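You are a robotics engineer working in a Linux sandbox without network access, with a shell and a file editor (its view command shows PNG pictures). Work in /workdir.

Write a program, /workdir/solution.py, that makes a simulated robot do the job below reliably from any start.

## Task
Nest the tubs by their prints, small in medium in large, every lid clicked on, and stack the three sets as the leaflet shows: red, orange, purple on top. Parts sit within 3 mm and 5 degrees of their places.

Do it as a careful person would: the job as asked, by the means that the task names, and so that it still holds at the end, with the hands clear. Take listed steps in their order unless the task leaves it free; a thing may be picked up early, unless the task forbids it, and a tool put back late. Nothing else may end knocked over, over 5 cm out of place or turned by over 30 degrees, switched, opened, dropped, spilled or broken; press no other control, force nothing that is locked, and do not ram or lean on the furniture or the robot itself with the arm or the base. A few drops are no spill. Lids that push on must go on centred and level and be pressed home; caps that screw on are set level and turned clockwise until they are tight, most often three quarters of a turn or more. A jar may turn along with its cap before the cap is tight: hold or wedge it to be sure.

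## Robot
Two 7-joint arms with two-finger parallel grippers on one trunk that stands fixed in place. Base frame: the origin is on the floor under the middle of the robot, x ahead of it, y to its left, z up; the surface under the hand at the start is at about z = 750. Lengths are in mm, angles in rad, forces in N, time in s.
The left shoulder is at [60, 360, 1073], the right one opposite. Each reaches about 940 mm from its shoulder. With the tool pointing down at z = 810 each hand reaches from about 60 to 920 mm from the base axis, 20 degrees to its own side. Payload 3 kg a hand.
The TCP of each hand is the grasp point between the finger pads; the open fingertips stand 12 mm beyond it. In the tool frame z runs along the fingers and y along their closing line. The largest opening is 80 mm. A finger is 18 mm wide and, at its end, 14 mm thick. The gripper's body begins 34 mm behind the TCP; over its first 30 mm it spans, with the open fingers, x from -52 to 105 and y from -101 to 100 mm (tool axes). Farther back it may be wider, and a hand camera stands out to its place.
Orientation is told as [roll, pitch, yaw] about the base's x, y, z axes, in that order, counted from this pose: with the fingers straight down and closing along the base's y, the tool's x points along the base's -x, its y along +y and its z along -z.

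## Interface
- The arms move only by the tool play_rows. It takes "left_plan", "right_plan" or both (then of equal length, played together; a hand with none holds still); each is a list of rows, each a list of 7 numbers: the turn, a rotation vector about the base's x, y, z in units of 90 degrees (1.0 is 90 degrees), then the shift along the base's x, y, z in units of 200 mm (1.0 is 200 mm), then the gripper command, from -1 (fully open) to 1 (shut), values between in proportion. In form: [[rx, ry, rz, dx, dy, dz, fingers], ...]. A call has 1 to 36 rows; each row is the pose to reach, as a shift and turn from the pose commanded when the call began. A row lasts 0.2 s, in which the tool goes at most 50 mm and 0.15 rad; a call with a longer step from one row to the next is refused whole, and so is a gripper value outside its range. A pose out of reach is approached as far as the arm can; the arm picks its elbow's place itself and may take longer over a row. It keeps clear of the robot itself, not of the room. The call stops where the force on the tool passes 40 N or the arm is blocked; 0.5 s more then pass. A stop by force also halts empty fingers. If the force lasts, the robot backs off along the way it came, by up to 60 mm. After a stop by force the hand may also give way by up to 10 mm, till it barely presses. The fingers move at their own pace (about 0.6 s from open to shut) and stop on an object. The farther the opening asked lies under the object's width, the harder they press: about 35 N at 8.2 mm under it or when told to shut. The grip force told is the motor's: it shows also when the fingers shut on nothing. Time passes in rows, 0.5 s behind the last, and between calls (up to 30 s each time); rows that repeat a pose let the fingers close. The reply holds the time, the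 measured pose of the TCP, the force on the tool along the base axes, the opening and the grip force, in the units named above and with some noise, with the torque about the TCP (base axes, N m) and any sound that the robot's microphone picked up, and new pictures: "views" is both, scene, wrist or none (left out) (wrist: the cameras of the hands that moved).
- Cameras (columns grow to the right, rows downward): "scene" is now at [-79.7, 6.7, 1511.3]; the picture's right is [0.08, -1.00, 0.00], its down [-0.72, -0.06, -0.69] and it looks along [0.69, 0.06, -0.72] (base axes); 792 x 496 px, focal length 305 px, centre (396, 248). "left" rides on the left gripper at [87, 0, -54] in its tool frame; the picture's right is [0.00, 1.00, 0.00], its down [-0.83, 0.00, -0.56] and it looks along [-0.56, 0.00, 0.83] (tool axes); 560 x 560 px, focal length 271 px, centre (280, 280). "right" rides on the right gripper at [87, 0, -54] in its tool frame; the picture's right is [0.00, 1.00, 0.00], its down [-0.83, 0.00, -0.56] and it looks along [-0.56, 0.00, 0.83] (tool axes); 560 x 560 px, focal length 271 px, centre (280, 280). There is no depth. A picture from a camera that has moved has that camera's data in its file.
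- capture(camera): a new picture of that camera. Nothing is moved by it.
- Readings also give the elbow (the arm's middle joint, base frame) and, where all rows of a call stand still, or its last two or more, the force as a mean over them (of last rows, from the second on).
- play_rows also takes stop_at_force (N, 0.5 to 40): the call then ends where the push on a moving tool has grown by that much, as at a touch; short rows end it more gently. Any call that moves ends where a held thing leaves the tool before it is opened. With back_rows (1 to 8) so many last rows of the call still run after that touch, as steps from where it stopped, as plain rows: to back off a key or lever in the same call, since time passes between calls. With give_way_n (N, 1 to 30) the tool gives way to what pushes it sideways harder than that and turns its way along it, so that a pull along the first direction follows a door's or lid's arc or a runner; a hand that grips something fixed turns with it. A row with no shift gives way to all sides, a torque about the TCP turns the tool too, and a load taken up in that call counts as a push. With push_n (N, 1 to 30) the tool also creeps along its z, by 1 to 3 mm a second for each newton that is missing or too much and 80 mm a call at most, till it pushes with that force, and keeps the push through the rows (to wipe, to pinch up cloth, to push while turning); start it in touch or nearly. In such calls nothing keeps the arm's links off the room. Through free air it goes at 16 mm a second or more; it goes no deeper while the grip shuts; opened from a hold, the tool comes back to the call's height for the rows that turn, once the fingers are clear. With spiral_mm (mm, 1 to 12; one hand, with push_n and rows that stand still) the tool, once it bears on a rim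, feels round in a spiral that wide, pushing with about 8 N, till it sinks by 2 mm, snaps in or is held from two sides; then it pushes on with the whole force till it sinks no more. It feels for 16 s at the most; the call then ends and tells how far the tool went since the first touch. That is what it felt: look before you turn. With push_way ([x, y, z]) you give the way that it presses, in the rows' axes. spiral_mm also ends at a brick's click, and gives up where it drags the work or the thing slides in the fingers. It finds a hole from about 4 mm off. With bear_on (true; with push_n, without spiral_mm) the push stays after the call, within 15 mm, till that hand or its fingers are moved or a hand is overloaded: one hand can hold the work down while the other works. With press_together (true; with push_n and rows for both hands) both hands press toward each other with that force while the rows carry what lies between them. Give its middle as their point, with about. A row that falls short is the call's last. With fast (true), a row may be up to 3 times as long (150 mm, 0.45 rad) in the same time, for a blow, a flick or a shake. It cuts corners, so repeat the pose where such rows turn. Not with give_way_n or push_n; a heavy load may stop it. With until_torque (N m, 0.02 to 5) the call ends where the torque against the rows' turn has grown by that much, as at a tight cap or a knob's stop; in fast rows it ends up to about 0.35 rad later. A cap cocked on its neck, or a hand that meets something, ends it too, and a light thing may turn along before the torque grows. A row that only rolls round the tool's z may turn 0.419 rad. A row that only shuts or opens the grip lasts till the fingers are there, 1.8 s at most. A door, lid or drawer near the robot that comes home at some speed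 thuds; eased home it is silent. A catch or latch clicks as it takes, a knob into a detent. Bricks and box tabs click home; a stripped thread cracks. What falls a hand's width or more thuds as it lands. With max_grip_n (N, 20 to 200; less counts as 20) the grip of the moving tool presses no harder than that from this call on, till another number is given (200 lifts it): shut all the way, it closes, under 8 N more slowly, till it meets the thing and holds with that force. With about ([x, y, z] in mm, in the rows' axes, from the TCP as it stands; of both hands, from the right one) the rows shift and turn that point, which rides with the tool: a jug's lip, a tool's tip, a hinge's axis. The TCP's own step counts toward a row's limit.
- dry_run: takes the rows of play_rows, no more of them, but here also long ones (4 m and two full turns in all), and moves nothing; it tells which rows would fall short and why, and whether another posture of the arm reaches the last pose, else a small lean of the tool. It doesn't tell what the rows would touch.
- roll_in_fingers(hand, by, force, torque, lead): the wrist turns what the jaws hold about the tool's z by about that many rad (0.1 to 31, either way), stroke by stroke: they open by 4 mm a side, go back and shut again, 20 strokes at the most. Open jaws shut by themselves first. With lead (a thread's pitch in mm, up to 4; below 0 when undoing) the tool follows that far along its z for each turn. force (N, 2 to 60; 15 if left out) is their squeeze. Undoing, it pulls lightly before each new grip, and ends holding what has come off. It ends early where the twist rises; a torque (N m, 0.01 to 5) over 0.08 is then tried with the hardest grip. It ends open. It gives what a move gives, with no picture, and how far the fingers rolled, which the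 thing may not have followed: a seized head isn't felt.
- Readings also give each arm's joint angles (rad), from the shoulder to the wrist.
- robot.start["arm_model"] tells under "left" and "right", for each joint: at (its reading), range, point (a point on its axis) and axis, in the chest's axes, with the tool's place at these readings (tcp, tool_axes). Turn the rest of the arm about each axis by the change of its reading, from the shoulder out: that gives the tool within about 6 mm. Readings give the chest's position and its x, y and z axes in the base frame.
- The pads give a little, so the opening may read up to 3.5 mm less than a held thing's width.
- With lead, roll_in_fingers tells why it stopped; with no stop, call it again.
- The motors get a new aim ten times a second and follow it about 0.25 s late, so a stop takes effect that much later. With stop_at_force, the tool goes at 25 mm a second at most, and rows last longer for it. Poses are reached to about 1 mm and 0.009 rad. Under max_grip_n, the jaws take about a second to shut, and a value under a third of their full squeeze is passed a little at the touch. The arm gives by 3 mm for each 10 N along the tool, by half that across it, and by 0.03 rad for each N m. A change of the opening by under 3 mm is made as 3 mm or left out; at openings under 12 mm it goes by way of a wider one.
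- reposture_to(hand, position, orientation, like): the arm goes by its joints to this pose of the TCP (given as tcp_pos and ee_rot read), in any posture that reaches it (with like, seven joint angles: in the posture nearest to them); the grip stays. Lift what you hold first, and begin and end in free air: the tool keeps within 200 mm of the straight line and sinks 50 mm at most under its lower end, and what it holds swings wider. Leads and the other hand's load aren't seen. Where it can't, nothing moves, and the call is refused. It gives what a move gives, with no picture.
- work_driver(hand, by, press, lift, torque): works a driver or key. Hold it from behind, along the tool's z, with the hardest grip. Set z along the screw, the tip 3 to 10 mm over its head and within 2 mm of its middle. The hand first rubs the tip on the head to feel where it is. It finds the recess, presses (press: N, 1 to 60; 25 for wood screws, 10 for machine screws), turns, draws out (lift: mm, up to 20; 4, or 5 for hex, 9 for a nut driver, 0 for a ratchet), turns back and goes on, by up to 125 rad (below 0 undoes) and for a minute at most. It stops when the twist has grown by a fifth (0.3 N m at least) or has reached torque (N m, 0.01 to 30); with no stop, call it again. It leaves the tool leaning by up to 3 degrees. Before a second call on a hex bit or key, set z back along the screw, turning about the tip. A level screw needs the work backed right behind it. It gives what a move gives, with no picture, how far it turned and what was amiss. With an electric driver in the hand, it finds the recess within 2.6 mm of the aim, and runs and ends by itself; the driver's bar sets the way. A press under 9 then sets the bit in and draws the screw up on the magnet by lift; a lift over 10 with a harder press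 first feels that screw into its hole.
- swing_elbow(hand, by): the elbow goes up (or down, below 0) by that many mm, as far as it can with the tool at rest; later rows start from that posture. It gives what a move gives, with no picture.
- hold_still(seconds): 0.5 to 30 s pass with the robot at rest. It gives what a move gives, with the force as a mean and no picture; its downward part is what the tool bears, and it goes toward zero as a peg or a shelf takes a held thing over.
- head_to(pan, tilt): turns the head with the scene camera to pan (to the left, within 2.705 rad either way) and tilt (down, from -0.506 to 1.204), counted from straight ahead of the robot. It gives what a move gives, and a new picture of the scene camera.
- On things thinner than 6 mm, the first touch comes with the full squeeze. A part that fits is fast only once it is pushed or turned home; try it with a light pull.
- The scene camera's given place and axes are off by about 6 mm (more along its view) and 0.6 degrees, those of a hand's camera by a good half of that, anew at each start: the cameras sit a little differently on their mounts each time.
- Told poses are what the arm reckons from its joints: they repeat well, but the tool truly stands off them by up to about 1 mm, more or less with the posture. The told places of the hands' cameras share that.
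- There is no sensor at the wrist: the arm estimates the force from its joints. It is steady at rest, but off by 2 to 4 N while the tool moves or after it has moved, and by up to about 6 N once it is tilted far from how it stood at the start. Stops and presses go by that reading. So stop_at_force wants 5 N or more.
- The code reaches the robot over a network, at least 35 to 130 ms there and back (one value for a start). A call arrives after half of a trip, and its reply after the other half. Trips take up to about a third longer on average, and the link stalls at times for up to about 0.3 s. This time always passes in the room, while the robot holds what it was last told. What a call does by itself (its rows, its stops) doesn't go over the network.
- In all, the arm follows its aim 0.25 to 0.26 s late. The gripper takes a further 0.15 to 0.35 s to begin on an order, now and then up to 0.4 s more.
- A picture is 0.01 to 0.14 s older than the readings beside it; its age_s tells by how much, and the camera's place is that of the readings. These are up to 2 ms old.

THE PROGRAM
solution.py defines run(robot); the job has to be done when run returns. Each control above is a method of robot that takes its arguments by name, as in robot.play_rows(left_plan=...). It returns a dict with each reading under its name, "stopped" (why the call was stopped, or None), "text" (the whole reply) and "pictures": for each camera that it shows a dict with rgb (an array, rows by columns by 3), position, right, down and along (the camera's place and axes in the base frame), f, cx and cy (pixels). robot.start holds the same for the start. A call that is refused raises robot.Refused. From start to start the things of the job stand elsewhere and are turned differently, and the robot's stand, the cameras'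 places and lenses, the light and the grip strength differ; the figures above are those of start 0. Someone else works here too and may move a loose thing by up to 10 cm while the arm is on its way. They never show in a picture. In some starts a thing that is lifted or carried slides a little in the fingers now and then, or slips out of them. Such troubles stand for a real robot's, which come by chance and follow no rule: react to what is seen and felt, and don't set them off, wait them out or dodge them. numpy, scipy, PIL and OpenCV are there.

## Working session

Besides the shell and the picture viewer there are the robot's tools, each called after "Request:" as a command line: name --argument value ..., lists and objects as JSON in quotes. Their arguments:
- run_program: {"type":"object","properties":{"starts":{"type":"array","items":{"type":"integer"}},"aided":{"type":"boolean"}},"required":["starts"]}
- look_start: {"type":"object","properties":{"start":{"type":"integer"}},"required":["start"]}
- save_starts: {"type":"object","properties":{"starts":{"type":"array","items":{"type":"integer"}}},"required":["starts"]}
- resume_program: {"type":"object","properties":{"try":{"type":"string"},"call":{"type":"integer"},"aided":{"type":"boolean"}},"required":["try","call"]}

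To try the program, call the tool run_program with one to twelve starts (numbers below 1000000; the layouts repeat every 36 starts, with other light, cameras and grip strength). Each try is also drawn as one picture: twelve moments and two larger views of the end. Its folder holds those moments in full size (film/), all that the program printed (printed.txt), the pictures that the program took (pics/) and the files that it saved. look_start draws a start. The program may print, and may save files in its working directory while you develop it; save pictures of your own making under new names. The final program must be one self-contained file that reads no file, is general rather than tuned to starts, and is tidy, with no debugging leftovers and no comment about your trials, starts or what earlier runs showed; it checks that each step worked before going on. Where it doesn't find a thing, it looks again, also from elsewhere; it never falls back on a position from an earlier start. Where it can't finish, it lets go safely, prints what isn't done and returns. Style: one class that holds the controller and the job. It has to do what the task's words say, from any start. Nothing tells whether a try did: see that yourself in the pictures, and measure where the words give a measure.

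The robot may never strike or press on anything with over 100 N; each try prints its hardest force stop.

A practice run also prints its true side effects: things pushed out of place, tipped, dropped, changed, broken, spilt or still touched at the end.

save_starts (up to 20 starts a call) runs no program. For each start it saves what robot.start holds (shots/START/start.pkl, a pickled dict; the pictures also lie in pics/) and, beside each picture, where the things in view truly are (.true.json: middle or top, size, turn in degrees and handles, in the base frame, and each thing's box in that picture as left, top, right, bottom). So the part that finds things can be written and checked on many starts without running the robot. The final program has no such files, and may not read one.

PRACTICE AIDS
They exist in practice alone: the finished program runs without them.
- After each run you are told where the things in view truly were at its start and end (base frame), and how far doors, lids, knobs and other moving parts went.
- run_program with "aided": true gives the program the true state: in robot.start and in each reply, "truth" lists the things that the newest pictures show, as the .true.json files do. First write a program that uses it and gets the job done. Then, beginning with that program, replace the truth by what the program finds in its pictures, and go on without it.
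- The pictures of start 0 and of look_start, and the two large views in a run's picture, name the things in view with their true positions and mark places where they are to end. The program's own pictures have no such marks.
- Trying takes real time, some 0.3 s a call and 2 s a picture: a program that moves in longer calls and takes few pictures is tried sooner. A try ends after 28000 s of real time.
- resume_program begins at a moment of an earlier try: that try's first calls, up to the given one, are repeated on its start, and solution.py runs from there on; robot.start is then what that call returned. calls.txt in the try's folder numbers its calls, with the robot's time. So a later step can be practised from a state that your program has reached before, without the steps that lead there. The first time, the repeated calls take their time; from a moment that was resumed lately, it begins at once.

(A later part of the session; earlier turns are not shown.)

```bash
cd /workdir && cat mk.sh && wc -l src/*.py && cat src/b_control.py
```

```text
#!/bin/bash
cd /workdir
if [ "$1" = final ]; then cat src/a_vision.py src/b_control.py > solution.py; else cat src/a_vision.py src/b_control.py src/z_debug.py > solution.py; fi
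python3 -m py_compile solution.py && echo built
   387 src/a_vision.py
   374 src/a_vision_v024.py
   380 src/a_vision_v028.py
   577 src/b_control.py
   498 src/b_control_v020.py
   552 src/b_control_v024.py
   563 src/b_control_v028.py
    31 src/x_exp1.py
    39 src/x_exp2.py
    32 src/x_exp3.py
     9 src/x_exp4.py
    38 src/x_exp5.py
    46 src/x_exp6.py
    30 src/x_exp7.py
    45 src/x_exp8.py
    44 src/x_exp9.py
    12 src/x_stress.py
    23 src/y_resume.py
    81 src/z_debug.py
  3761 total


# ---------------------------------------------------------------- the controller

class TubStacker:
    """Drives the robot through the leaflet's 18 steps. A step that can't be done raises RuntimeError."""

    def __init__(self, robot):
        self.robot = robot
        self.reading = robot.start
        self.aim = {hand: self.pose(hand) for hand in SIDES}
        self.opening = {hand: 80.0 for hand in SIDES}
        self.mount = {hand: np.zeros(6) for hand in SIDES}
        self.height_error = {hand: 0.0 for hand in SIDES}   # of the told TCP, as felt on the table
        self.hand = "left"      # the hand at work; the other one is parked
        self.view = None        # the newest picture
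        self.held = None
        self.grip_view = None   # the held part as it looked when it was gripped
        self.hang = None        # the held part's foot, from the TCP
        self.snapped = False    # whether a lid was heard to click
        self.area = None        # the sides of the area known to be free of other things
        self.loose = []         # parts that still lie about
        self.stack = []         # parts in place
        self.steps = [new_part(kind, size, colour) for colour in COLOURS
                      for kind, sizes in (("tub", SIZES), ("lid", SIZES[::-1])) for size in sizes]

    # ------------------------------------------------------------ moving

    def pose(self, hand):
        return (np.array(self.reading[f"{hand}_tcp_pos"], float),
                Rotation.from_euler("xyz", self.reading[f"{hand}_ee_rot"]))

    @property
    def tcp(self):
        return self.pose(self.hand)[0]

    @property
    def load(self):
        return self.reading[f"{self.hand}_contact_force"][2]

    def move(self, position=None, turn=None, opening=None, step=48.0, rest=0, **options):
        """Move the working hand in a straight line, `step` mm a row. Returns whether it was stopped."""
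        hand = self.hand
        start, start_turn = self.aim[hand]
        position = start if position is None else position
        turn = start_turn if turn is None else turn
        if opening is not None:
            self.opening[hand] = opening
        shift, swing = position - start, (turn * start_turn.inv()).as_rotvec()
        count = max(np.linalg.norm(shift) / step, np.linalg.norm(swing) / 0.14, 1)
        calls = int(np.ceil(count / 30))
        count = int(np.ceil(count / calls))
        row = np.concatenate([swing / (np.pi / 2), shift / 200]) / (calls * count)
        rows = [(row * (i + 1)).tolist() + [1 - self.opening[hand] / 40] for i in range(count)]
        for _ in range(calls):
            self.reading = self.robot.play_rows(**{f"{hand}_plan": rows + rows[-1:] * rest}, **options)
            self.snapped |= "snap" in self.reading["text"]
            if self.reading["stopped"]:
                break
        stopped = bool(self.reading["stopped"])
        short = stopped or "out of reach" in self.reading["text"] or np.linalg.norm(self.tcp - position) > 15
        self.aim[hand] = self.pose(hand) if short else (position, turn)
        return stopped

    def shift(self, by, **options):
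        return self.move(self.aim[self.hand][0] + by, **options)

    def lower_to(self, position, step=5.0, force=8.0):
        """Go down to the position, trimming off the arm's present error, or until something is
        touched. Returns whether it was."""
        error = self.tcp - self.aim[self.hand][0]
        return self.move(position - 0.5 * FLAT * error, step=step, stop_at_force=force)

    def travel(self, position, turn, opening=None):
        """Go up, across and down to the position. Returns whether the hand got there."""
        start = self.aim[self.hand][0]
        level = max(start[2], min(position[2], HIGH + 40))
        legs = [(start * FLAT + UP * level, None, None)] if level > start[2] + 5 else []
        legs += [(position * FLAT + UP * level, turn, opening)] if level > position[2] + 5 else []
        stopped = any(self.move(*leg) for leg in legs + [(position, turn, opening)])
        return not stopped and np.linalg.norm(self.tcp - position) < 6

    def park(self):
        self.travel(np.array([400.0, SIDES[self.hand] * 450, HIGH + 30]), turned())

    def untwist(self):
        """Bring a twisted upper arm back to its first posture: the arm's errors change with the posture."""
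        joints = f"{self.hand}_joint angles"
        if abs(self.reading[joints][2]) > 0.9:
            self.park()
            with contextlib.suppress(self.robot.Refused):
                self.reading = self.robot.reposture_to(hand=self.hand, position=self.tcp.tolist(),
                                                       orientation=[0.0, 0.0, 0.0], like=self.robot.start[joints])
                self.aim[self.hand] = self.pose(self.hand)

    def use(self, hand):
        if hand != self.hand:
            self.park()
            self.hand = hand

    def use_nearer_hand(self, part):
        self.use(min(SIDES, key=lambda hand: distance(SHOULDERS[hand], part.foot)))

    def grasp_turn(self, part):
        """The yaw at which the gripper's body best clears the other parts and stays over the free area."""
        others = [other for other in self.loose + self.stack if other is not part]

        def cost(yaw):
            points = hand_underside(part.foot + UP * grip_height(part), turned(yaw))
            overhang = (points[:, :2] @ self.area[:, :2].T + self.area[:, 2]).max()
            return 10 * max(0, 14 - clearance(points, others)) + max(0, overhang - 10) + abs(yaw) / 15

        return turned(min(range(-90, 91, 18), key=cost))

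    # ------------------------------------------------------------ looking

    def look(self):
        hand = self.hand
        picture = self.robot.capture(camera=hand)["pictures"][hand]
        self.view = make_view(picture, self.mount[hand], *self.pose(hand), self.opening[hand])
        return self.view

    def sight_loose(self, x, y):
        """The loose parts seen from high above a spot, or from as near to it as the hand reaches."""
        out = np.array([x, y]) - SHOULDERS[self.hand]
        x, y = SHOULDERS[self.hand] + unit(out) * min(np.linalg.norm(out), 740)
        self.travel(np.array([x, y, HIGH]), turned(), 80.0)
        view = self.look()
        for part in self.stack:
            hide(view, hull_points(part, part.foot, 6.0))
        return sight_parts(view)

    def survey(self):
        """Find all 18 parts."""
        seen = []
        for dx, dy in ((0, 0), (-70, 50), (40, -60)):
            for hand, x, y in SURVEY:
                self.use(hand)
                seen += self.sight_loose(x + dx, y + dy)
            self.identify(merge_sightings(seen))
            missing = [name(part) for part in self.steps if part.foot is None]
            if not missing:
                self.loose = list(self.steps)
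                corners = [hull_points(part, part.foot)[:, :2] for part in self.loose]
                self.area = ConvexHull(np.vstack(corners + list(SHOULDERS.values()))).equations
                return
        raise RuntimeError("can't find the " + ", ".join(missing))

    def identify(self, found):
        """Give the tubs of each size to the sets, once two of their three prints are plain to see,
        and give each step its part's place."""
        for size in SIZES:
            tubs = [part for part in found if (part.kind, part.size) == ("tub", size)]
            best = max(itertools.permutations(tubs, len(COLOURS)), default=(), key=lambda order: sum(
                tub.support * (0.5 + share(tub.votes, i)) for i, tub in enumerate(order)))
            if sum(share(tub.votes, i) > 0.6 for i, tub in enumerate(best)) >= 2:
                for tub, colour in zip(best, COLOURS):
                    tub.colour = colour
        for part in self.steps:
            part.foot = next((other.foot for other in found if name(other) == name(part)), None)

    def search(self, part):
        """Find a loose part again: from above its last place, round that, and then all over the table."""
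        last = part.foot
        near = [(self.hand, last[0] + x, last[1] + y) for x, y in ((10, 0), (-80, 90), (-80, -90), (70, 0))]
        for hand, x, y in near + list(SURVEY):
            self.use(hand)
            for found in sorted(self.sight_loose(x, y), key=lambda found: distance(found.foot, last)):
                if self.is_same(found, part):
                    part.foot = found.foot
                    return
        raise RuntimeError(f"can't find the {name(part)}")

    def is_same(self, found, part):
        """Whether a sighting shows this part: by its colour or print, or else by where the others are."""
        if (found.kind, found.size) != (part.kind, part.size):
            return False
        if part.kind == "lid":
            return found.colour == part.colour
        twins = [other for other in self.loose if (other.kind, other.size) == (part.kind, part.size)]
        if any(twin is not part and distance(twin.foot, found.foot) < 25 for twin in twins):
            return False
        if found.votes.max() > 40 + 3 * np.median(found.votes):
            return COLOURS[found.votes.argmax()] == part.colour
        return min(twins, key=lambda twin: distance(twin.foot, found.foot)) is part

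    def calibrate(self, base):
        """Find how the working hand's camera sits on its mount, from views all round the base tub."""
        rim = UP * (height(base) - LIP[1])
        for _ in range(3):
            self.untwist()
            self.search(base)
            views, rims = [], []
            for yaw, pitch, beyond, above in CALIBRATION:
                self.move(base.foot + rim + UP * above + turned(yaw).apply(AHEAD * beyond), turned(yaw, pitch))
                view = self.look()
                foot, support = fit_part(view, base, base.foot, reach=14, depth=14)
                if support > 0.65:
                    views.append(view)
                    rims.append(foot + rim)
            while len(views) >= len(CALIBRATION) - 2:
                mount, misses = solve_mount(views, rims, TABLE + rim[2])
                if misses.max() < 1.0:
                    self.mount[self.hand] = mount
                    return
                del views[misses.argmax()], rims[misses.argmax()]
        raise RuntimeError(f"can't calibrate the {self.hand} camera")

    def measure_loose(self, part):
        """Refine a loose part's place from where the hand is. Returns whether it is seen there."""
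        foot, support = fit_part(self.look(), part, part.foot, reach=14, depth=8)
        if support > SEEN:
            part.foot = foot
        return support > SEEN

    def view_stack(self, middle, summit):
        beyond, above = (80, 235) if self.held else (55, 140)
        self.travel(middle * FLAT + AHEAD * beyond + UP * (summit + above), turned())
        view = self.look()
        if self.held:
            hide(view, hull_points(self.held, view.tcp - UP * grip_height(self.held), 3.0))
        return view

    def find_stack(self, outer, summit):
        """Look down on the stack, and round about if it was moved, and update its place from that of
        its widest top part. Returns the view."""
        for offset in (0, 0, 75, 0, -75, 0, 0):
            view = self.view_stack(outer.foot + AHEAD * offset, summit)
            fits = [fit_part(view, outer, outer.foot, reach=8)]
            if fits[0][1] < SEEN:
                fits = [fit for fit in sightings(view, outer, outer.foot[2]) if distance(fit[0], outer.foot) < 130]
            if fits:
                foot = fits[0][0]
                moved = (foot if outer.kind == "tub" else at_level(view, outer, foot, outer.foot[2])) - outer.foot
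                for part in self.stack + [outer] * (outer not in self.stack):
                    part.foot = part.foot + moved
                if offset == 0 and np.linalg.norm(moved) < 12:
                    self.measure_open_tubs(view)
                    return view
        raise RuntimeError("can't find the stack")

    def measure_open_tubs(self, view):
        """Update the places of the inner tubs that have no lid yet."""
        for tub in self.stack:
            if tub.kind == "tub" and tub.size != "large" and not self.member("lid", tub.size, tub.colour).clicked:
                foot, support = fit_part(view, tub, tub.foot, depth=0)
                if support > 0.7:
                    tub.foot = foot

    def still_held(self):
        """Look whether the held part is still in the fingers, and whether a lid has slid in them."""
        view, part = self.look(), self.held
        if part.kind == "tub":
            return likeness(self.grip_view, view, part) > 0.27
        expected = view.tcp - UP * grip_height(part)
        foot, support = fit_part(view, part, expected, reach=3)
        if support < SEEN or np.linalg.norm(foot - expected) > 8:
            return False
        if support > 0.8 and distance(foot, view.tcp + self.hang) > 2:
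            self.hang = foot - view.tcp
        return True

    # ------------------------------------------------------------ the base tub

    def choose_site(self, base):
        """A free spot in front of the other parts, within easy reach of both arms."""
        others = [part for part in self.loose if part is not base]
        front = min(part.foot[0] for part in others)

        def cost(site):
            room = min(distance(site, part.foot) - radius(part) for part in others)
            return 5 * max(0, 175 - room) - site[0] + 0.3 * abs(site[1])

        return min((np.array([x, y, TABLE]) for x in np.arange(front - 100, front + 100, 10)
                    for y in range(-100, 101, 10)), key=cost)

    def fetch_base(self, base):
        """Bring the large red tub, which stands too far off to be reached from above, to a free spot.
        It is pinched by its near wall, with the hand leaning outward."""
        site = self.choose_site(base)
        for standoff in (100, 75, 125, 85, 110):
            self.use_nearer_hand(base)
            out = unit(np.append(base.foot[:2] - SHOULDERS[self.hand], 0))
            heading = np.degrees(np.arctan2(out[1], out[0]))
            slant = np.interp(distance(base.foot, SHOULDERS[self.hand]), (915, 975), (20, 40))
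            leaning, upright = (turned(heading, -lean) * turned(90 * SIDES[self.hand]) for lean in (slant, 7))
            back, wall = leaning.apply(UP), UP * (height(base) - 6) - out * (radius(base) - 3.5)
            self.travel(base.foot + wall + back * standoff, leaning, 30.0)
            if self.measure_loose(base):
                base.foot = at_level(self.view, base, base.foot, TABLE)
                self.move(base.foot + wall + back * 35)
                if not self.move(base.foot + wall, step=5, stop_at_force=8):
                    self.carry_base(base, site, wall, upright)
                self.move(opening=28.0, rest=2, max_grip_n=200)
                self.shift(back * 50, step=12)
            self.search(base)
            if distance(base.foot, site) < 40:
                return
        raise RuntimeError(f"can't fetch the {name(base)}")

    def carry_base(self, base, site, wall, turn):
        """Pinch the tub and carry it to the site, just above whatever is in the way."""
        way = np.linspace(base.foot, site, 30)
        level = 18 + max([TABLE + 12] + [top(part) for part in self.loose if part is not base and min(
            distance(place, part.foot) for place in way) < radius(part) + radius(base) + 25])
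        self.move(opening=0.0, rest=6, max_grip_n=20)
        for place, pose, step in ((way[2], None, 12), (way[4], turn, 20), (site, turn, 30)):
            pinching = self.reading[f"{self.hand}_grip_width"] > 1.2
            if not pinching or self.move(place * FLAT + UP * level + wall, pose, step=step):
                break
        base.foot = (self.tcp - wall) * FLAT + UP * TABLE
        if self.reading[f"{self.hand}_grip_width"] > 1.2 and not self.lower_to(base.foot + wall + UP * 12):
            self.lower_to(base.foot + wall - UP * 8, step=1.5, force=6)

    # ------------------------------------------------------------ picking

    def grip(self, part, hover=False):
        """Put the fingers into the part below them and spread them. Returns whether they went in.
        In a lid they feel for the floor of its shallow recess, or with `hover` stop just above it."""
        grasp = part.foot + UP * grip_height(part)
        if self.lower_to(grasp + UP * (7 if part.kind == "lid" else 0)):
            return False
        if hover:
            level = TABLE + TRAY + grip_height(part) + self.height_error[self.hand] + HOVER
            self.lower_to(grasp * FLAT + UP * level, step=1.4, force=5)
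        elif part.kind == "lid":
            if not self.lower_to(grasp - UP * 6, step=1.4, force=5):
                return False
            if on_table(part):
                self.height_error[self.hand] = np.clip(self.tcp[2] - TABLE - grip_height(part), -1.8, 1.2)
            if part.clicked:
                self.ease_up(0.8)
        self.move(opening=spread(part) + SQUEEZE, rest=2)
        if part.kind == "lid" and not part.clicked:
            below = grip_height(part) + self.height_error[self.hand]
        else:
            below = self.tcp[2] - part.foot[2]
        self.held, self.hang = part, AHEAD * GRIP_BIAS - UP * below
        return True

    def ease_up(self, by):
        """Rise by at least that much: fingertips that move while they bear on a lid drag it along."""
        level = self.tcp[2] + by
        for step in [by + 0.3] + [0.4] * 8:
            self.shift(UP * step, rest=2)
            if self.tcp[2] >= level:
                return

    def release(self):
        """Let go gently, since a jolt shifts the tubs inside, and draw the fingers out."""
        part, self.held = self.held, None
        if part.kind == "lid" and part.size != "large":
            self.ease_up(0.5)
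        self.move(opening=spread(part) - 2.2, rest=2)
        self.shift(UP * 2.5, rest=1)
        self.move(opening=spread(part) - 8, rest=1)
        self.shift(UP * 20, step=8)

    def pick(self, part):
        """Pick up a loose part, wherever it is by now. A lid on a tray is not pressed on at first,
        since it can jump away."""
        for attempt in range(6):
            self.use_nearer_hand(part)
            self.untwist()
            self.travel(part.foot * FLAT + UP * (top(part) + 110), self.grasp_turn(part), spread(part) - 14)
            if self.measure_loose(part):
                self.move(part.foot * FLAT + UP * (top(part) + 45))
                self.lower_to(part.foot * FLAT + UP * (top(part) + 22))
                foot, support = fit_part(self.look(), part, part.foot, depth=0)
                hover = part.kind == "lid" and not on_table(part) and attempt < 3
                if support > SEEN and distance(foot, part.foot) < 2 and self.grip(part, hover):
                    self.grip_view = self.look() if part.kind == "tub" else None
                    if not self.shift(UP * 28, step=10) and self.still_held():
                        return
                    self.put_back()
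            self.search(part)
        raise RuntimeError(f"can't pick up the {name(part)}")

    def put_back(self):
        """Set the held part down where it came from."""
        grasp = self.held.foot + UP * grip_height(self.held)
        if distance(self.tcp, grasp) > 20:
            self.travel(grasp * FLAT + UP * (HIGH + 20), self.grasp_turn(self.held))
            self.move(grasp + UP * 80)
        self.lower_to(grasp + UP * 3)
        self.release()

    # ------------------------------------------------------------ placing

    def member(self, kind, size, colour):
        return next(part for part in self.steps if name(part) == name(new_part(kind, size, colour)))

    def outer(self, part):
        """The widest part on top of the stack when this one is added."""
        if (part.kind, part.size) == ("tub", "large"):
            return self.stack[-1]
        return self.member("tub", "large", part.colour)

    def summit(self):
        return max(top(part) for part in self.stack)

    def seat(self, part):
        """Where the part's foot belongs: a tub's in the middle of the part before it, a lid's on its tub.
        An inner lid has to pass the outer tub's rim, and once it is on, its tub is centred by it."""
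        tub = self.member("tub", part.size, part.colour)
        below = self.steps[self.steps.index(tub) - 1]
        if part is tub:
            return below.foot + UP * (LID_FLOOR if below.kind == "lid" else TUB_FLOOR)
        if part.size == "large":
            middle = part.foot if part.clicked else tub.foot
        else:
            room = 0 if part.clicked else radius(below) - radius(part) - 4.5
            middle = below.foot + (tub.foot - below.foot) * room / max(room, distance(tub.foot, below.foot), 1)
        return FLAT * middle + UP * (top(tub) - LID_SKIRT)

    def rest(self, part):
        """How far the held part is above its seat."""
        return (self.tcp + self.hang - self.seat(part))[2]

    def set_down(self, part):
        """Lower the held part until something bears it. Returns whether that is at or near its seat."""
        goal = self.seat(part) - self.hang
        touched = self.rest(part) > 12 and self.lower_to(goal + UP * 9)
        touched = touched or self.lower_to(goal - UP * 5, step=1.4, force=6)
        return touched and self.rest(part) < 10

    def bear_down(self, spot, unloaded, force):
        """Push down on the spot, a little harder each time, up to that force or a lid's click."""
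        for _ in range(14):
            if self.snapped or self.load - unloaded > force:
                return
            if self.shift(0.5 * FLAT * (spot - self.tcp) - UP * 2.0, step=1.0):
                return

    def ease_off(self, spot):
        self.move(spot * FLAT + UP * (self.tcp[2] + 0.5), step=4)

    def press_on(self, lid):
        """Press the held lid home."""
        spot = self.tcp
        self.bear_down(spot, self.load, 30)
        self.ease_off(spot)
        lid.clicked = self.snapped or self.rest(lid) < 1.2

    def twist_in(self):
        """Work the held tub's foot down into a lid's recess, which it fits tightly."""
        spot, unloaded = self.tcp, self.load
        for yaw in (8, -8, 8, -8, 8, 0):
            self.bear_down(spot, unloaded, 11)
            self.move(turn=turned(yaw))
        self.ease_off(spot)

    def centre(self, part):
        """Lift the held part a little and set it down again until it lands in the middle of its seat."""
        for tolerance in (0.5, 0.7, 0.9, 1.2):
            self.shift(UP * 6, step=3)
            self.move((self.seat(part) - self.hang) * FLAT + UP * self.aim[self.hand][0][2], step=3)
            if not self.set_down(part):
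                return False
            if distance(self.tcp + self.hang, self.seat(part)) < tolerance:
                break
        return True

    def make_fast(self, part):
        """Finish what setting the part down began. Returns whether it then feels seated."""
        self.snapped = False
        if part.kind == "lid" and not part.clicked:
            self.press_on(part)
            if part.clicked and part.size != "large":
                self.centre(part)
        elif part.kind == "tub" and part.size == "large" and self.rest(part) < 6:
            self.twist_in()
        return self.rest(part) < 2.5 and (part.kind == "tub" or part.clicked)

    def bring(self, part):
        """Carry the held part to the stack and seat it. Returns whether that worked."""
        for _ in range(4):
            self.find_stack(self.outer(part), self.summit())
            self.travel(self.seat(part) * FLAT + UP * (self.summit() + 12 + grip_height(part)), turned())
            seen = self.still_held()
            if self.set_down(part) and (self.make_fast(part) or part.clicked or part.kind == "tub"):
                return True
            self.shift(UP * 15, step=4)
            if not seen:
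                break
        return False

    def leave(self, part):
        """Let go of a part that was set down, and note where it should be."""
        part.foot = FLAT * (self.tcp + self.hang) + UP * (self.seat(part)[2] + max(0, self.rest(part)))
        self.release()

    def inspect(self, part):
        """Look at a part on top of the stack and update its place. Returns whether it is there."""
        outer, summit = self.outer(part), max(self.summit(), top(part))
        before = outer.foot
        covers = (part.kind, part.size) == ("lid", "large")
        view = self.view_stack(part.foot, summit) if covers else self.find_stack(outer, summit)
        foot, support = fit_part(view, part, part.foot + outer.foot - before, reach=12, depth=6)
        if support < 0.6:
            return False
        level = self.seat(part)[2]
        if foot[2] < level + 2.5:
            part.foot = at_level(view, part, foot, level)
        else:
            part.foot, part.clicked = foot, False
        return True

    def set_again(self, part):
        """Grip a part on top of the stack and seat it once more."""
        self.travel(part.foot * FLAT + UP * (max(self.summit(), top(part)) + 25), turned(), spread(part) - 8)
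        if self.grip(part):
            if self.centre(part):
                self.make_fast(part)
            self.leave(part)

    def true_up(self, part):
        """Check a part just set on the stack, and grip and set it again until it sits right.
        Returns False if it isn't on the stack at all."""
        closest = 1.6 if part.kind == "tub" else 1.0 if part.size == "small" else 1.2
        for tolerance in (1.0, 1.1, 1.4, 1.7, 2.0, 2.5):
            if not self.inspect(part):
                return False
            error = np.linalg.norm(part.foot - self.seat(part))
            if error < max(tolerance, closest) and (part.kind == "tub" or part.clicked):
                print(f"The {name(part)} is in place, {error:.1f} mm from its seat.")
                return True
            self.set_again(part)
        raise RuntimeError(f"can't seat the {name(part)}")

    def add(self, part):
        """One step of the leaflet."""
        for _ in range(4):
            self.pick(part)
            origin = part.foot
            if self.bring(part):
                self.leave(part)
            else:
                self.put_back()
                part.foot = self.seat(part)
            if self.true_up(part):
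                self.loose.remove(part)
                self.stack.append(part)
                return
            part.foot, part.clicked = origin, False
            self.search(part)
        raise RuntimeError(f"can't place the {name(part)}")

    # ------------------------------------------------------------ the job

    def start_stack(self, base):
        self.fetch_base(base)
        for hand in sorted(SIDES, key=lambda hand: hand != self.hand):
            self.use(hand)
            self.calibrate(base)
        base.foot = base.foot * FLAT + UP * TABLE
        self.loose.remove(base)
        self.stack.append(base)

    def run(self):
        try:
            self.survey()
            self.start_stack(self.steps[0])
            for part in self.steps[1:]:
                self.add(part)
        except (RuntimeError, self.robot.Refused) as error:
            print(f"Stopped: {error}. Not in place:", ", ".join(name(part) for part in self.steps[len(self.stack):]))
        else:
            print("All three sets are nested, closed and stacked.")
        with contextlib.suppress(self.robot.Refused):
            if self.held:
                self.put_back()
            self.park()


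def run(robot):
    TubStacker(robot).run()
```

```bash
cd /workdir && cat src/a_vision.py && cat src/z_debug.py
```

```text
"""Nest three sets of tubs, click their lids on and stack the sets.

The tubs and lids are wider than the jaws open, so they are held from inside, with the fingers
spread. All places are measured with the hand cameras. Lengths are in mm; a part's `foot` is the
middle of its underside.
"""
import contextlib
import itertools
from types import SimpleNamespace

import cv2
import numpy as np
from scipy import ndimage, signal
from scipy.spatial import ConvexHull
from scipy.spatial.transform import Rotation

SIZES = ("large", "medium", "small")
COLOURS = ("red", "orange", "purple")                                  # from the bottom up
HUES = {"red": (-25, 8), "orange": (14, 45), "purple": (-105, -55)}    # degrees

TABLE = 750.0
TRAY = 5.0                   # a tray's floor above the table
TUB_HEIGHT = {"large": 68.0, "medium": 56.0, "small": 44.0}
TUB_RADIUS = {"large": 57.5, "medium": 47.9, "small": 36.3}
LID_RADIUS = {"large": 60.4, "medium": 50.65, "small": 38.95}
LID_HEIGHT = 9.5
LID_SKIRT = 7.2              # how far a clicked lid reaches down over the rim
LID_FLOOR = 5.3              # the floor of a lid's recess above its foot
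TUB_FLOOR = 3.0              # a tub's floor above its foot
LIP = (0.5, 1.5)             # the middle of a tub's rolled rim, inward and down from its top edge

# The openings at which the backs of the fingers meet a part from inside.
SPREAD = {"tub": {"large": 77.5, "medium": 57.4, "small": 33.9},
          "lid": {"large": 74.4, "medium": 54.3, "small": 30.3}}
SQUEEZE = 1.6
GRIP_BIAS = -0.6             # how far a gripped part's middle lies ahead of the told TCP
FINGERTIP = 12.0
HOVER = 1.8                  # how far the fingertips stay above the recess floor of a lid on a tray
# A finger's pad and its slanted shank, outward from the pad's face and upward from the TCP.
FINGER = (((-1, -12), (14, -12), (14, 8), (-1, 12)), ((14, 6), (42, 34), (14, 34), (2, 12)))

SHOULDERS = {"left": np.array([60.0, 360.0]), "right": np.array([60.0, -360.0])}
SIDES = {"left": 1, "right": -1}
HIGH = 1030.0                # a TCP height that clears everything on the table
SURVEY = (("right", 490, -180), ("right", 720, -180), ("right", 720, -430), ("right", 490, -430),
          ("left", 490, 320), ("left", 490, 70), ("left", 720, 70), ("left", 720, 320),
          ("left", 720, 570), ("left", 490, 570))
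# Yaw, pitch, distance beyond the tub and height above its rim.
CALIBRATION = ((0, 0, 70, 200), (-40, 0, 45, 130), (-80, 0, 45, 85), (0, 0, 45, 85), (0, 0, 0, 110),
               (0, 20, -20, 100), (0, -20, 70, 110), (40, 0, 45, 130), (80, 0, 45, 85))

SEEN = 0.45                  # the least support of a fit that confirms a part where it is expected

ANGLES = np.linspace(0, 2 * np.pi, 72, endpoint=False)
AHEAD, UP = np.array([1.0, 0.0, 0.0]), np.array([0.0, 0.0, 1.0])
FLAT = np.array([1.0, 1.0, 0.0])


# ---------------------------------------------------------------- geometry

def unit(v):
    return v / np.linalg.norm(v, axis=-1, keepdims=True)


def distance(a, b):
    """The distance between two points, seen from above."""
    return float(np.linalg.norm(a[:2] - b[:2]))


def spokes(angles=ANGLES):
    return np.stack([np.cos(angles), np.sin(angles), np.zeros_like(angles)], -1)


def turned(yaw=0.0, pitch=0.0):
    """A tool orientation, in degrees from pointing straight down."""
    return Rotation.from_euler("yz", [pitch, yaw], degrees=True)


def new_part(kind, size, colour=None, foot=None):
    return SimpleNamespace(kind=kind, size=size, colour=colour, foot=foot, clicked=False)


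def name(part):
    return f"{part.size} {part.colour} {part.kind}"


def height(part):
    return TUB_HEIGHT[part.size] if part.kind == "tub" else LID_HEIGHT


def radius(part):
    return (TUB_RADIUS if part.kind == "tub" else LID_RADIUS)[part.size]


def top(part):
    return part.foot[2] + height(part)


def gap(a, b):
    return distance(a.foot, b.foot) - radius(a) - radius(b)


def on_table(part):
    return part.foot[2] < TABLE + TRAY / 2


def spread(part):
    return SPREAD[part.kind][part.size]


def grip_height(part):
    """The TCP's height above the foot of a part held from inside."""
    return height(part) - 3.0 if part.kind == "tub" else LID_FLOOR + FINGERTIP


def hull_points(part, foot, margin=0.0):
    ring = spokes(ANGLES[::3]) * (radius(part) + margin)
    taper = 0.88 if part.kind == "tub" else 1.0
    return np.concatenate([foot + ring * taper - UP * margin, foot + ring + UP * (height(part) + margin)])


def hand_underside(tcp, turn):
    """Points on the underside of the gripper's body and its camera."""
    body = itertools.product(np.linspace(-52, 52, 9), np.linspace(-101, 101, 15), [34.0])
    camera = itertools.product(np.linspace(-105, -60, 4), np.linspace(-60, 60, 9), [34.0])
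    return tcp + turn.apply(list(body) + list(camera))


def clearance(points, parts):
    """The least distance from the points to any of the parts."""
    least = np.inf
    for part in parts:
        beside = np.linalg.norm(points[:, :2] - part.foot[:2], axis=1) - radius(part)
        least = min(least, np.maximum(beside, points[:, 2] - top(part)).min())
    return least


# ---------------------------------------------------------------- pictures

def make_view(picture, mount, tcp, turn, opening):
    """A hand camera's picture, with its pose corrected by `mount` and the hand masked out."""
    told = np.array([picture["right"], picture["down"], picture["along"]], float)
    rgb = cv2.GaussianBlur(np.asarray(picture["rgb"], np.float32), (0, 0), 0.6)
    rgb *= 100.0 / np.median(rgb.reshape(-1, 3), axis=0).clip(1)
    hsv = cv2.cvtColor(cv2.GaussianBlur(rgb, (0, 0), 0.8), cv2.COLOR_RGB2HSV)
    view = SimpleNamespace(
        rgb=rgb, grey=np.log(rgb.mean(2) + 10), hue=(hsv[..., 0] + 180) % 360 - 180, saturation=hsv[..., 1],
        f=picture["f"], middle=np.array([picture["cx"], picture["cy"]]) - 0.5,
        axes=Rotation.from_rotvec(mount[:3]).as_matrix() @ told,
        position=np.array(picture["position"]) + told.T @ mount[3:],
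        free=np.ones(rgb.shape[:2], np.float32), tcp=tcp)
    for side in (-1, 1):
        for shape in FINGER:
            hide(view, tcp + turn.apply([(x, side * (opening / 2 + y), z) for x in (-10, 10) for y, z in shape]))
    hide(view, tcp + turn.apply(list(itertools.product((-30, 36), (-110, 110), (30, 50)))))
    return view


def project(view, points):
    local = (points - view.position) @ view.axes.T
    return view.middle + view.f * local[..., :2] / np.maximum(local[..., 2:], 1.0)


def outline(view, points):
    """Mask of the pixels that the convex hull of the points covers."""
    mask = np.zeros(view.grey.shape, np.uint8)
    if ((points - view.position) @ view.axes[2]).min() > 1:
        pixels = project(view, points).clip(-5000, 5000).round().astype(np.int32)
        cv2.fillConvexPoly(mask, cv2.convexHull(pixels), 1)
    return mask > 0


def hide(view, points):
    view.free[outline(view, points)] = 0


def sample(view, image, points):
    pixels = project(view, points).astype(np.float32)
    shape = pixels.shape[:-1]
    pixels = pixels.reshape(shape[0], -1, 2)
    values = cv2.remap(image, pixels[..., 0], pixels[..., 1], cv2.INTER_LINEAR,
                       borderMode=cv2.BORDER_CONSTANT, borderValue=0)
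    return values.reshape(shape)


def has_hue(view, colour):
    low, high = HUES[colour]
    return (view.hue > low) & (view.hue < high)


def tint(view, colour):
    """How strongly each pixel leans to a lid's colour, whatever its brightness."""
    weights = {"red": (1, -1, 0), "orange": (0, 1.6, -1.6), "purple": (0, -1, 1)}[colour]
    return (view.rgb @ np.array(weights, np.float32)) / (view.rgb.max(2) + 10)


def edge_points(view, part, foot, angles):
    """Points on a tub's rim or a lid's outline, and the way across that line as seen."""
    out = spokes(angles)
    if part.kind == "tub":
        points = foot + out * (radius(part) - LIP[0]) + UP * (height(part) - LIP[1])
    else:
        points = foot + out * radius(part)
        facing = ((view.position - points) * out).sum(-1, keepdims=True) > 0
        points = points + UP * np.where(facing, 0.5, LID_HEIGHT - 1.5)
    across = unit(np.cross(points - view.position, np.cross(UP, out)))
    return points, across * np.sign((across * out).sum(-1, keepdims=True))


def edge_response(view, part, foot, offsets):
    """Evidence for the part's edge at each angle and at each offset across it."""
    step = offsets[1] - offsets[0]
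    points, across = edge_points(view, part, foot, ANGLES[:, None] + np.linspace(-0.4, 0.4, 5) * ANGLES[1])
    strips = points[:, :, None] + across[:, :, None] * offsets[:, None]
    seen = sample(view, view.free, strips).min(1) > 0.99
    seen = ndimage.minimum_filter1d(seen, int(5 / step) | 1, axis=1)
    if part.kind == "tub":
        profile = ndimage.gaussian_filter1d(sample(view, view.grey, strips).mean(1), 0.6 / step, axis=1)
        inner, outer = (profile - np.roll(profile, way * round(2.5 / step), 1) for way in (1, -1))
        bright, dark = (np.minimum((a + b) / 2, 2 * np.minimum(a, b)) for a, b in ((inner, outer), (-inner, -outer)))
        response = np.maximum(bright, 0.7 * dark) / 0.03
    else:
        profile = sample(view, tint(view, part.colour), strips).mean(1)
        response = -ndimage.gaussian_filter1d(profile, 0.6 / step, axis=1, order=1) / step / 0.04
    return response * seen, seen, across[:, 2]


def fit_part(view, part, foot, reach=5.0, depth=4.0):
    """Fit an upright part within `reach` sideways and `depth` in height of the given foot.
    Returns the fitted foot and its support: the share of the visible edge that agrees with it."""
    foot, step, rows = np.array(foot, float), 0.25, np.arange(len(ANGLES))
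    span = 1.5 * reach + 0.5 * depth + 6
    offsets = np.arange(-span, span, step)
    response, seen, across = edge_response(view, part, foot, offsets)
    ray = foot + UP * height(part) - view.position
    lateral = np.arange(-reach, reach + 0.1)
    shifts = np.array([np.array([x, y, 0]) + ray / ray[2] * z for x in lateral for y in lateral
                       for z in np.linspace(-depth, depth, 2 * int(depth / 2) + 1)])
    columns = np.round((shifts @ across.T - offsets[0]) / step).astype(int).clip(0, len(offsets) - 1)
    foot += shifts[np.argmax(np.tanh(response / 2).clip(0)[rows, columns].sum(1))]

    offsets = np.arange(-7, 7.01, step)
    for window in (2.5, 1.5, 1.5):
        response, seen, across = edge_response(view, part, foot, offsets)
        visible = seen[:, len(offsets) // 2]
        best = np.argmax(np.where(np.abs(offsets) <= window, response, -np.inf), 1)
        before, peak, after = (response[rows, best + k] for k in (-1, 0, 1))
        found = visible & (peak > 0.6) & (peak >= before) & (peak >= after)
        if found.sum() < 15:
            return foot, 0.0
        miss = offsets[best] + step * 0.5 * (after - before) / np.maximum(2 * peak - before - after, 1e-6)
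        shift = np.zeros(3)
        for _ in range(8):
            error = miss - across @ shift
            weight = found * np.minimum(peak, 2) / (1 + (error / 0.35) ** 2)
            normal = across.T @ (across * weight[:, None]) + np.diag([0.02, 0.02, 0.02 if depth else 1e6])
            shift = np.linalg.solve(normal, across.T @ (weight * miss))
        foot += shift
    return foot, (found & (np.abs(error) < 0.7)).sum() / max(visible.sum(), 0.6 * len(ANGLES))


def at_level(view, part, foot, level):
    """Slide a fitted foot along its line of sight to a known height."""
    ray = foot + UP * (height(part) - LIP[1]) - view.position
    return foot + ray / ray[2] * (level - foot[2])


def ground_grid(view, z):
    """A 1 mm grid on the plane z, round the spot that the camera looks down at."""
    drop = view.position[2] - z
    middle = view.position + view.axes[2] * 0.8 * drop
    span = np.arange(-1.0, 1.0, 1 / max(drop, 180)) * max(drop, 180)
    x, y = np.meshgrid(middle[0] + span, middle[1] + span, indexing="ij")
    return np.stack([x, y, np.full_like(x, z)], -1)


def spot(view, part, level):
    """Yield rough feet at which such a part may stand on the given level."""
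    grid = ground_grid(view, level + (LID_FLOOR if part.kind == "lid" else height(part) - LIP[1]))
    vivid = view.saturation > 0.3
    if part.kind == "lid":
        mask = ndimage.binary_fill_holes(sample(view, has_hue(view, part.colour) * vivid * view.free, grid) > 0.5)
        score = cv2.distanceTransform(np.pad(mask, 1).astype(np.uint8), cv2.DIST_L2, 5)[1:-1, 1:-1].copy()
        least, apart = radius(part) - 8, radius(part)
    else:
        plain = view.free * (cv2.dilate(vivid.astype(np.uint8), np.ones((7, 7))) == 0)
        valid = cv2.erode((sample(view, plain, grid) > 0.99).astype(np.float32), np.ones((7, 7)))
        flat = cv2.GaussianBlur(sample(view, view.grey, grid), (0, 0), 1.3)
        xx, yy, xy = (cv2.Sobel(flat, cv2.CV_32F, *order) / 4 for order in ((0, 2), (2, 0), (1, 1)))
        ridges = -(xx - yy + 2j * xy)
        ridges *= valid / (np.abs(ridges) + 0.01)
        span = np.arange(-int(radius(part)) - 4, int(radius(part)) + 5)
        around = span[:, None] + 1j * span[None, :]
        ring = np.exp(-0.5 * (np.abs(around) - radius(part) + LIP[0]) ** 2)
        score = signal.fftconvolve(ridges, ring * np.exp(-2j * np.angle(around)), "same").real / ring.sum()
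        score, least, apart = score.astype(np.float32), 0.07, 25
    for _ in range(5):
        row, column = np.unravel_index(np.argmax(score), score.shape)
        if score[row, column] < least:
            return
        cv2.circle(score, (int(column), int(row)), int(apart), 0, -1)
        yield np.array([*grid[row, column, :2], level])


def sightings(view, part, level):
    """Yield the fitted foot and its support wherever such a part stands on about that level."""
    for place in spot(view, part, level):
        foot, support = fit_part(view, part, place, depth=8)
        if support > 0.6 and abs(foot[2] - level) < 16:
            yield foot, support


def print_votes(view, tub, others):
    """Count the coloured pixels of a tub's print that speak for each set. The orange set shows
    oranges, the purple one grapes and the red one motifs of many colours."""
    region = outline(view, hull_points(tub, tub.foot)) & (view.free > 0) & (view.saturation > 0.17)
    for other in others:
        region &= ~outline(view, hull_points(other, other.foot, 4.0))
    orange, purple = ((region & has_hue(view, colour)).sum() for colour in COLOURS[1:])
    return np.array([region.sum() - orange - purple, orange, purple], float)


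def share(votes, index):
    return votes[index] / (votes.sum() + 10)


def sight_parts(view):
    """All parts that stand upright on the table or on a tray in this view."""
    found, level = [], TABLE + TRAY / 2
    for kind, colour in [("lid", colour) for colour in COLOURS] + [("tub", None)]:
        for size in SIZES:
            for foot, support in sightings(view, new_part(kind, size, colour), level):
                part = new_part(kind, size, colour)
                part.foot, part.support = at_level(view, part, foot, level), support
                if all(gap(part, other) > -8 for other in found):
                    found.append(part)
    for part in found:
        others = [other for other in found if other is not part]
        part.votes = print_votes(view, part, others) if part.kind == "tub" else np.zeros(3)
    return found


def merge_sightings(seen):
    """Join the sightings from several views into parts, the best supported first."""
    groups = []
    for part in sorted(seen, key=lambda part: -part.support):
        for group in groups:
            if name(group[0]) == name(part) and distance(group[0].foot, part.foot) < 25:
                group.append(part)
                break
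        else:
            groups.append([part])
    parts = []
    for group in sorted(groups, key=lambda group: -sum(part.support ** 4 for part in group)):
        part = new_part(group[0].kind, group[0].size, group[0].colour, np.mean([p.foot for p in group], 0))
        part.votes = sum(p.votes for p in group)
        part.support = min(1.0, sum(p.support ** 4 for p in group))
        if all(gap(part, other) > -15 for other in parts):
            parts.append(part)
    return parts


def likeness(first, second, part):
    """How well the edges of a held part agree in two views, from about 0 (gone) to 1 (unmoved)."""
    region = outline(first, hull_points(part, first.tcp - UP * grip_height(part)))
    region &= cv2.erode(first.free, np.ones((9, 9))) > 0
    edges = []
    for view in (first, second):
        grey = cv2.GaussianBlur(view.grey, (0, 0), 1.0)
        slope = (cv2.Sobel(grey, cv2.CV_32F, 1, 0) + 1j * cv2.Sobel(grey, cv2.CV_32F, 0, 1))[region]
        edges.append(unit(slope ** 2 / (np.abs(slope) ** 2 + 0.01)))
    return np.vdot(*edges).real


def solve_mount(views, rims, level):
    """The turn and shift of a camera on its mount under which all views agree on one point at the
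    given height, and how far each view then still misses that point."""
    rows, values = [], []
    for view, rim in zip(views, rims):
        ray = unit(rim - view.position)
        trust = np.eye(3) - 0.75 * np.outer(ray, ray)
        lever = np.cross(np.eye(3), view.axes @ (rim - view.position))
        rows.append(trust @ np.hstack([view.axes.T @ lever, view.axes.T, -np.eye(3)[:, :2]]))
        values.append(trust @ (UP * level - rim))
    rows, values = np.vstack(rows), np.hstack(values)
    solution = np.linalg.lstsq(rows, values, rcond=None)[0]
    return solution[:6], np.linalg.norm((rows @ solution - values).reshape(-1, 3), axis=1)


# ---- practice-only logging
import sys, time, pickle, traceback
_LOG = open("log.txt", "w")
np.set_printoptions(precision=2, suppress=True, linewidth=200)
def _log(*a):
    print(*a, file=_LOG); _LOG.flush()
_VIEWS = []
def _truth_name(p):
    if p.kind == "lid": return f"{p.size} lid" if p.colour == "red" else f"{p.size} {p.colour} lid"
    return f"{p.size} " + {"red": "printed", "orange": "orange print", "purple": "grape print", None: "?"}[p.colour] + " tub"
class _Spy:
    def __init__(s, r): s.r = r; s.start = r.start; s.Refused = r.Refused; s.n = 0; s.truth = {}; s.t = 0; s.p = 0
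    def __getattr__(s, k):
        def f(**kw):
            o = getattr(s.r, k)(**kw); s.n += 1
            if k == "capture":
                s.truth = {t["name"]: t for t in o.get("truth", [])}
                s.p += 1; _log(f"  #{s.n} capture pic{s.p}")
            else:
                h = kw.get("hand") or ("right" if "right_plan" in kw else "left"); s.t = o["time"]
                extra = [l for l in o["text"].split("\n") if l.startswith(("heard", "note", "fell", "short")) or "short" in l]
                _log(f"  #{s.n} t={o['time']:.0f} {h[0]} {o[h+'_tcp_pos']} {o[h+'_ee_rot']} F{o[h+'_contact_force']} w{o[h+'_grip_width']} {o[h+'_grip_force']} q{np.array(o[h+'_joint angles'][:3])}", k * (k != "play_rows"),
                     (o["stopped"] or "")[:70], *[e[:150] for e in extra])
            s.stackline(o)
            return o
        return f
    def stackline(s, o):
        T = {t["name"]: t for t in o.get("truth", [])}
        b = T.get("large printed tub")
        if not b: return
        line = []
        for c in COLOURS:
            for kind, sizes in (("tub", SIZES), ("lid", SIZES[::-1])):
                for size in sizes:
                    t = T.get(_truth_name(new_part(kind, size, c)))
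                    if t and np.hypot(*np.subtract(t["centre"][:2], b["centre"][:2])) < 30:
                        line.append("%s%s%s(%d,%d,%d|%d t%d y%d)" % (c[0], size[0].upper(), kind[0], *t["centre"], t["foot_top_z"][1] - t["foot_top_z"][0], t["tilt"], t["yaw"]))
        line = " ".join(line)
        if line != getattr(s, "last", None): _log("       TRUTH", line)
        s.last = line
_fit = fit_part
_SPY = None
def fit_part(view, part, foot, *a, **k):
    r = _fit(view, part, foot, *a, **k)
    if sys._getframe(1).f_code.co_name != "sightings":
        t = _SPY.truth.get(_truth_name(part))
        _log("     fit", name(part), "from", np.array(foot), "->", r[0], round(r[1], 2), ("TRUE", t["centre"][:2], t["foot_top_z"], t["tilt"]) if t else "")
    return r
_lk = likeness
def likeness(*a):
    r = _lk(*a); _log("     likeness", name(a[2]), round(float(r), 2)); return r
_sm = solve_mount
def solve_mount(*a):
    r = _sm(*a); _log("     misses", r[1]); return r
def _wrap(n):
    f = getattr(TubStacker, n)
    def g(self, *a, **k):
        _log(n, *[name(x) if hasattr(x, "kind") else "" for x in a])
        r = f(self, *a, **k)
        _log(" ", n, "=>", r.as_euler("xyz", degrees=True).round() if isinstance(r, Rotation) else '' if hasattr(r, 'grey') else r)
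        if n == "calibrate": _log("   mount", self.hand, self.mount[self.hand].tolist())
        if n in ("set_down", "make_fast"):
            self._rest = self.rest(a[0]); _log("     landed", self.tcp + self.hang - self.seat(a[0]))
        if n == "still_held": _log("     hang", self.hang)
        if n == "inspect": _log("SUM", name(a[0]), self.hand, "seen" if r else "NOT SEEN", "rest %.1f" % getattr(self, "_rest", 99), "clicked" * a[0].clicked, "to seat", a[0].foot - self.seat(a[0]), "to base", (a[0].foot - self.stack[0].foot)[:2], "base z %.1f" % self.stack[0].foot[2], "t", _SPY.t)
        if n == "survey": _log([(name(p), p.foot.round()[:2].tolist()) for p in self.steps])
        return r
    setattr(TubStacker, n, g)
for _n in "survey calibrate search fetch_base choose_site grasp_turn pick set_down set_again press_on twist_in centre make_fast add inspect leave bring put_back true_up carry_base find_stack still_held".split():
    if hasattr(TubStacker, _n): _wrap(_n)
def run(robot):
    global _SPY
    _SPY = _Spy(robot)
    job = TubStacker(_SPY)
    try:
        job.run()
    except Exception:
        traceback.print_exc(file=sys.stdout)
    print("calls", _SPY.n, "time", _SPY.t, "cpu", round(time.process_time()))
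```

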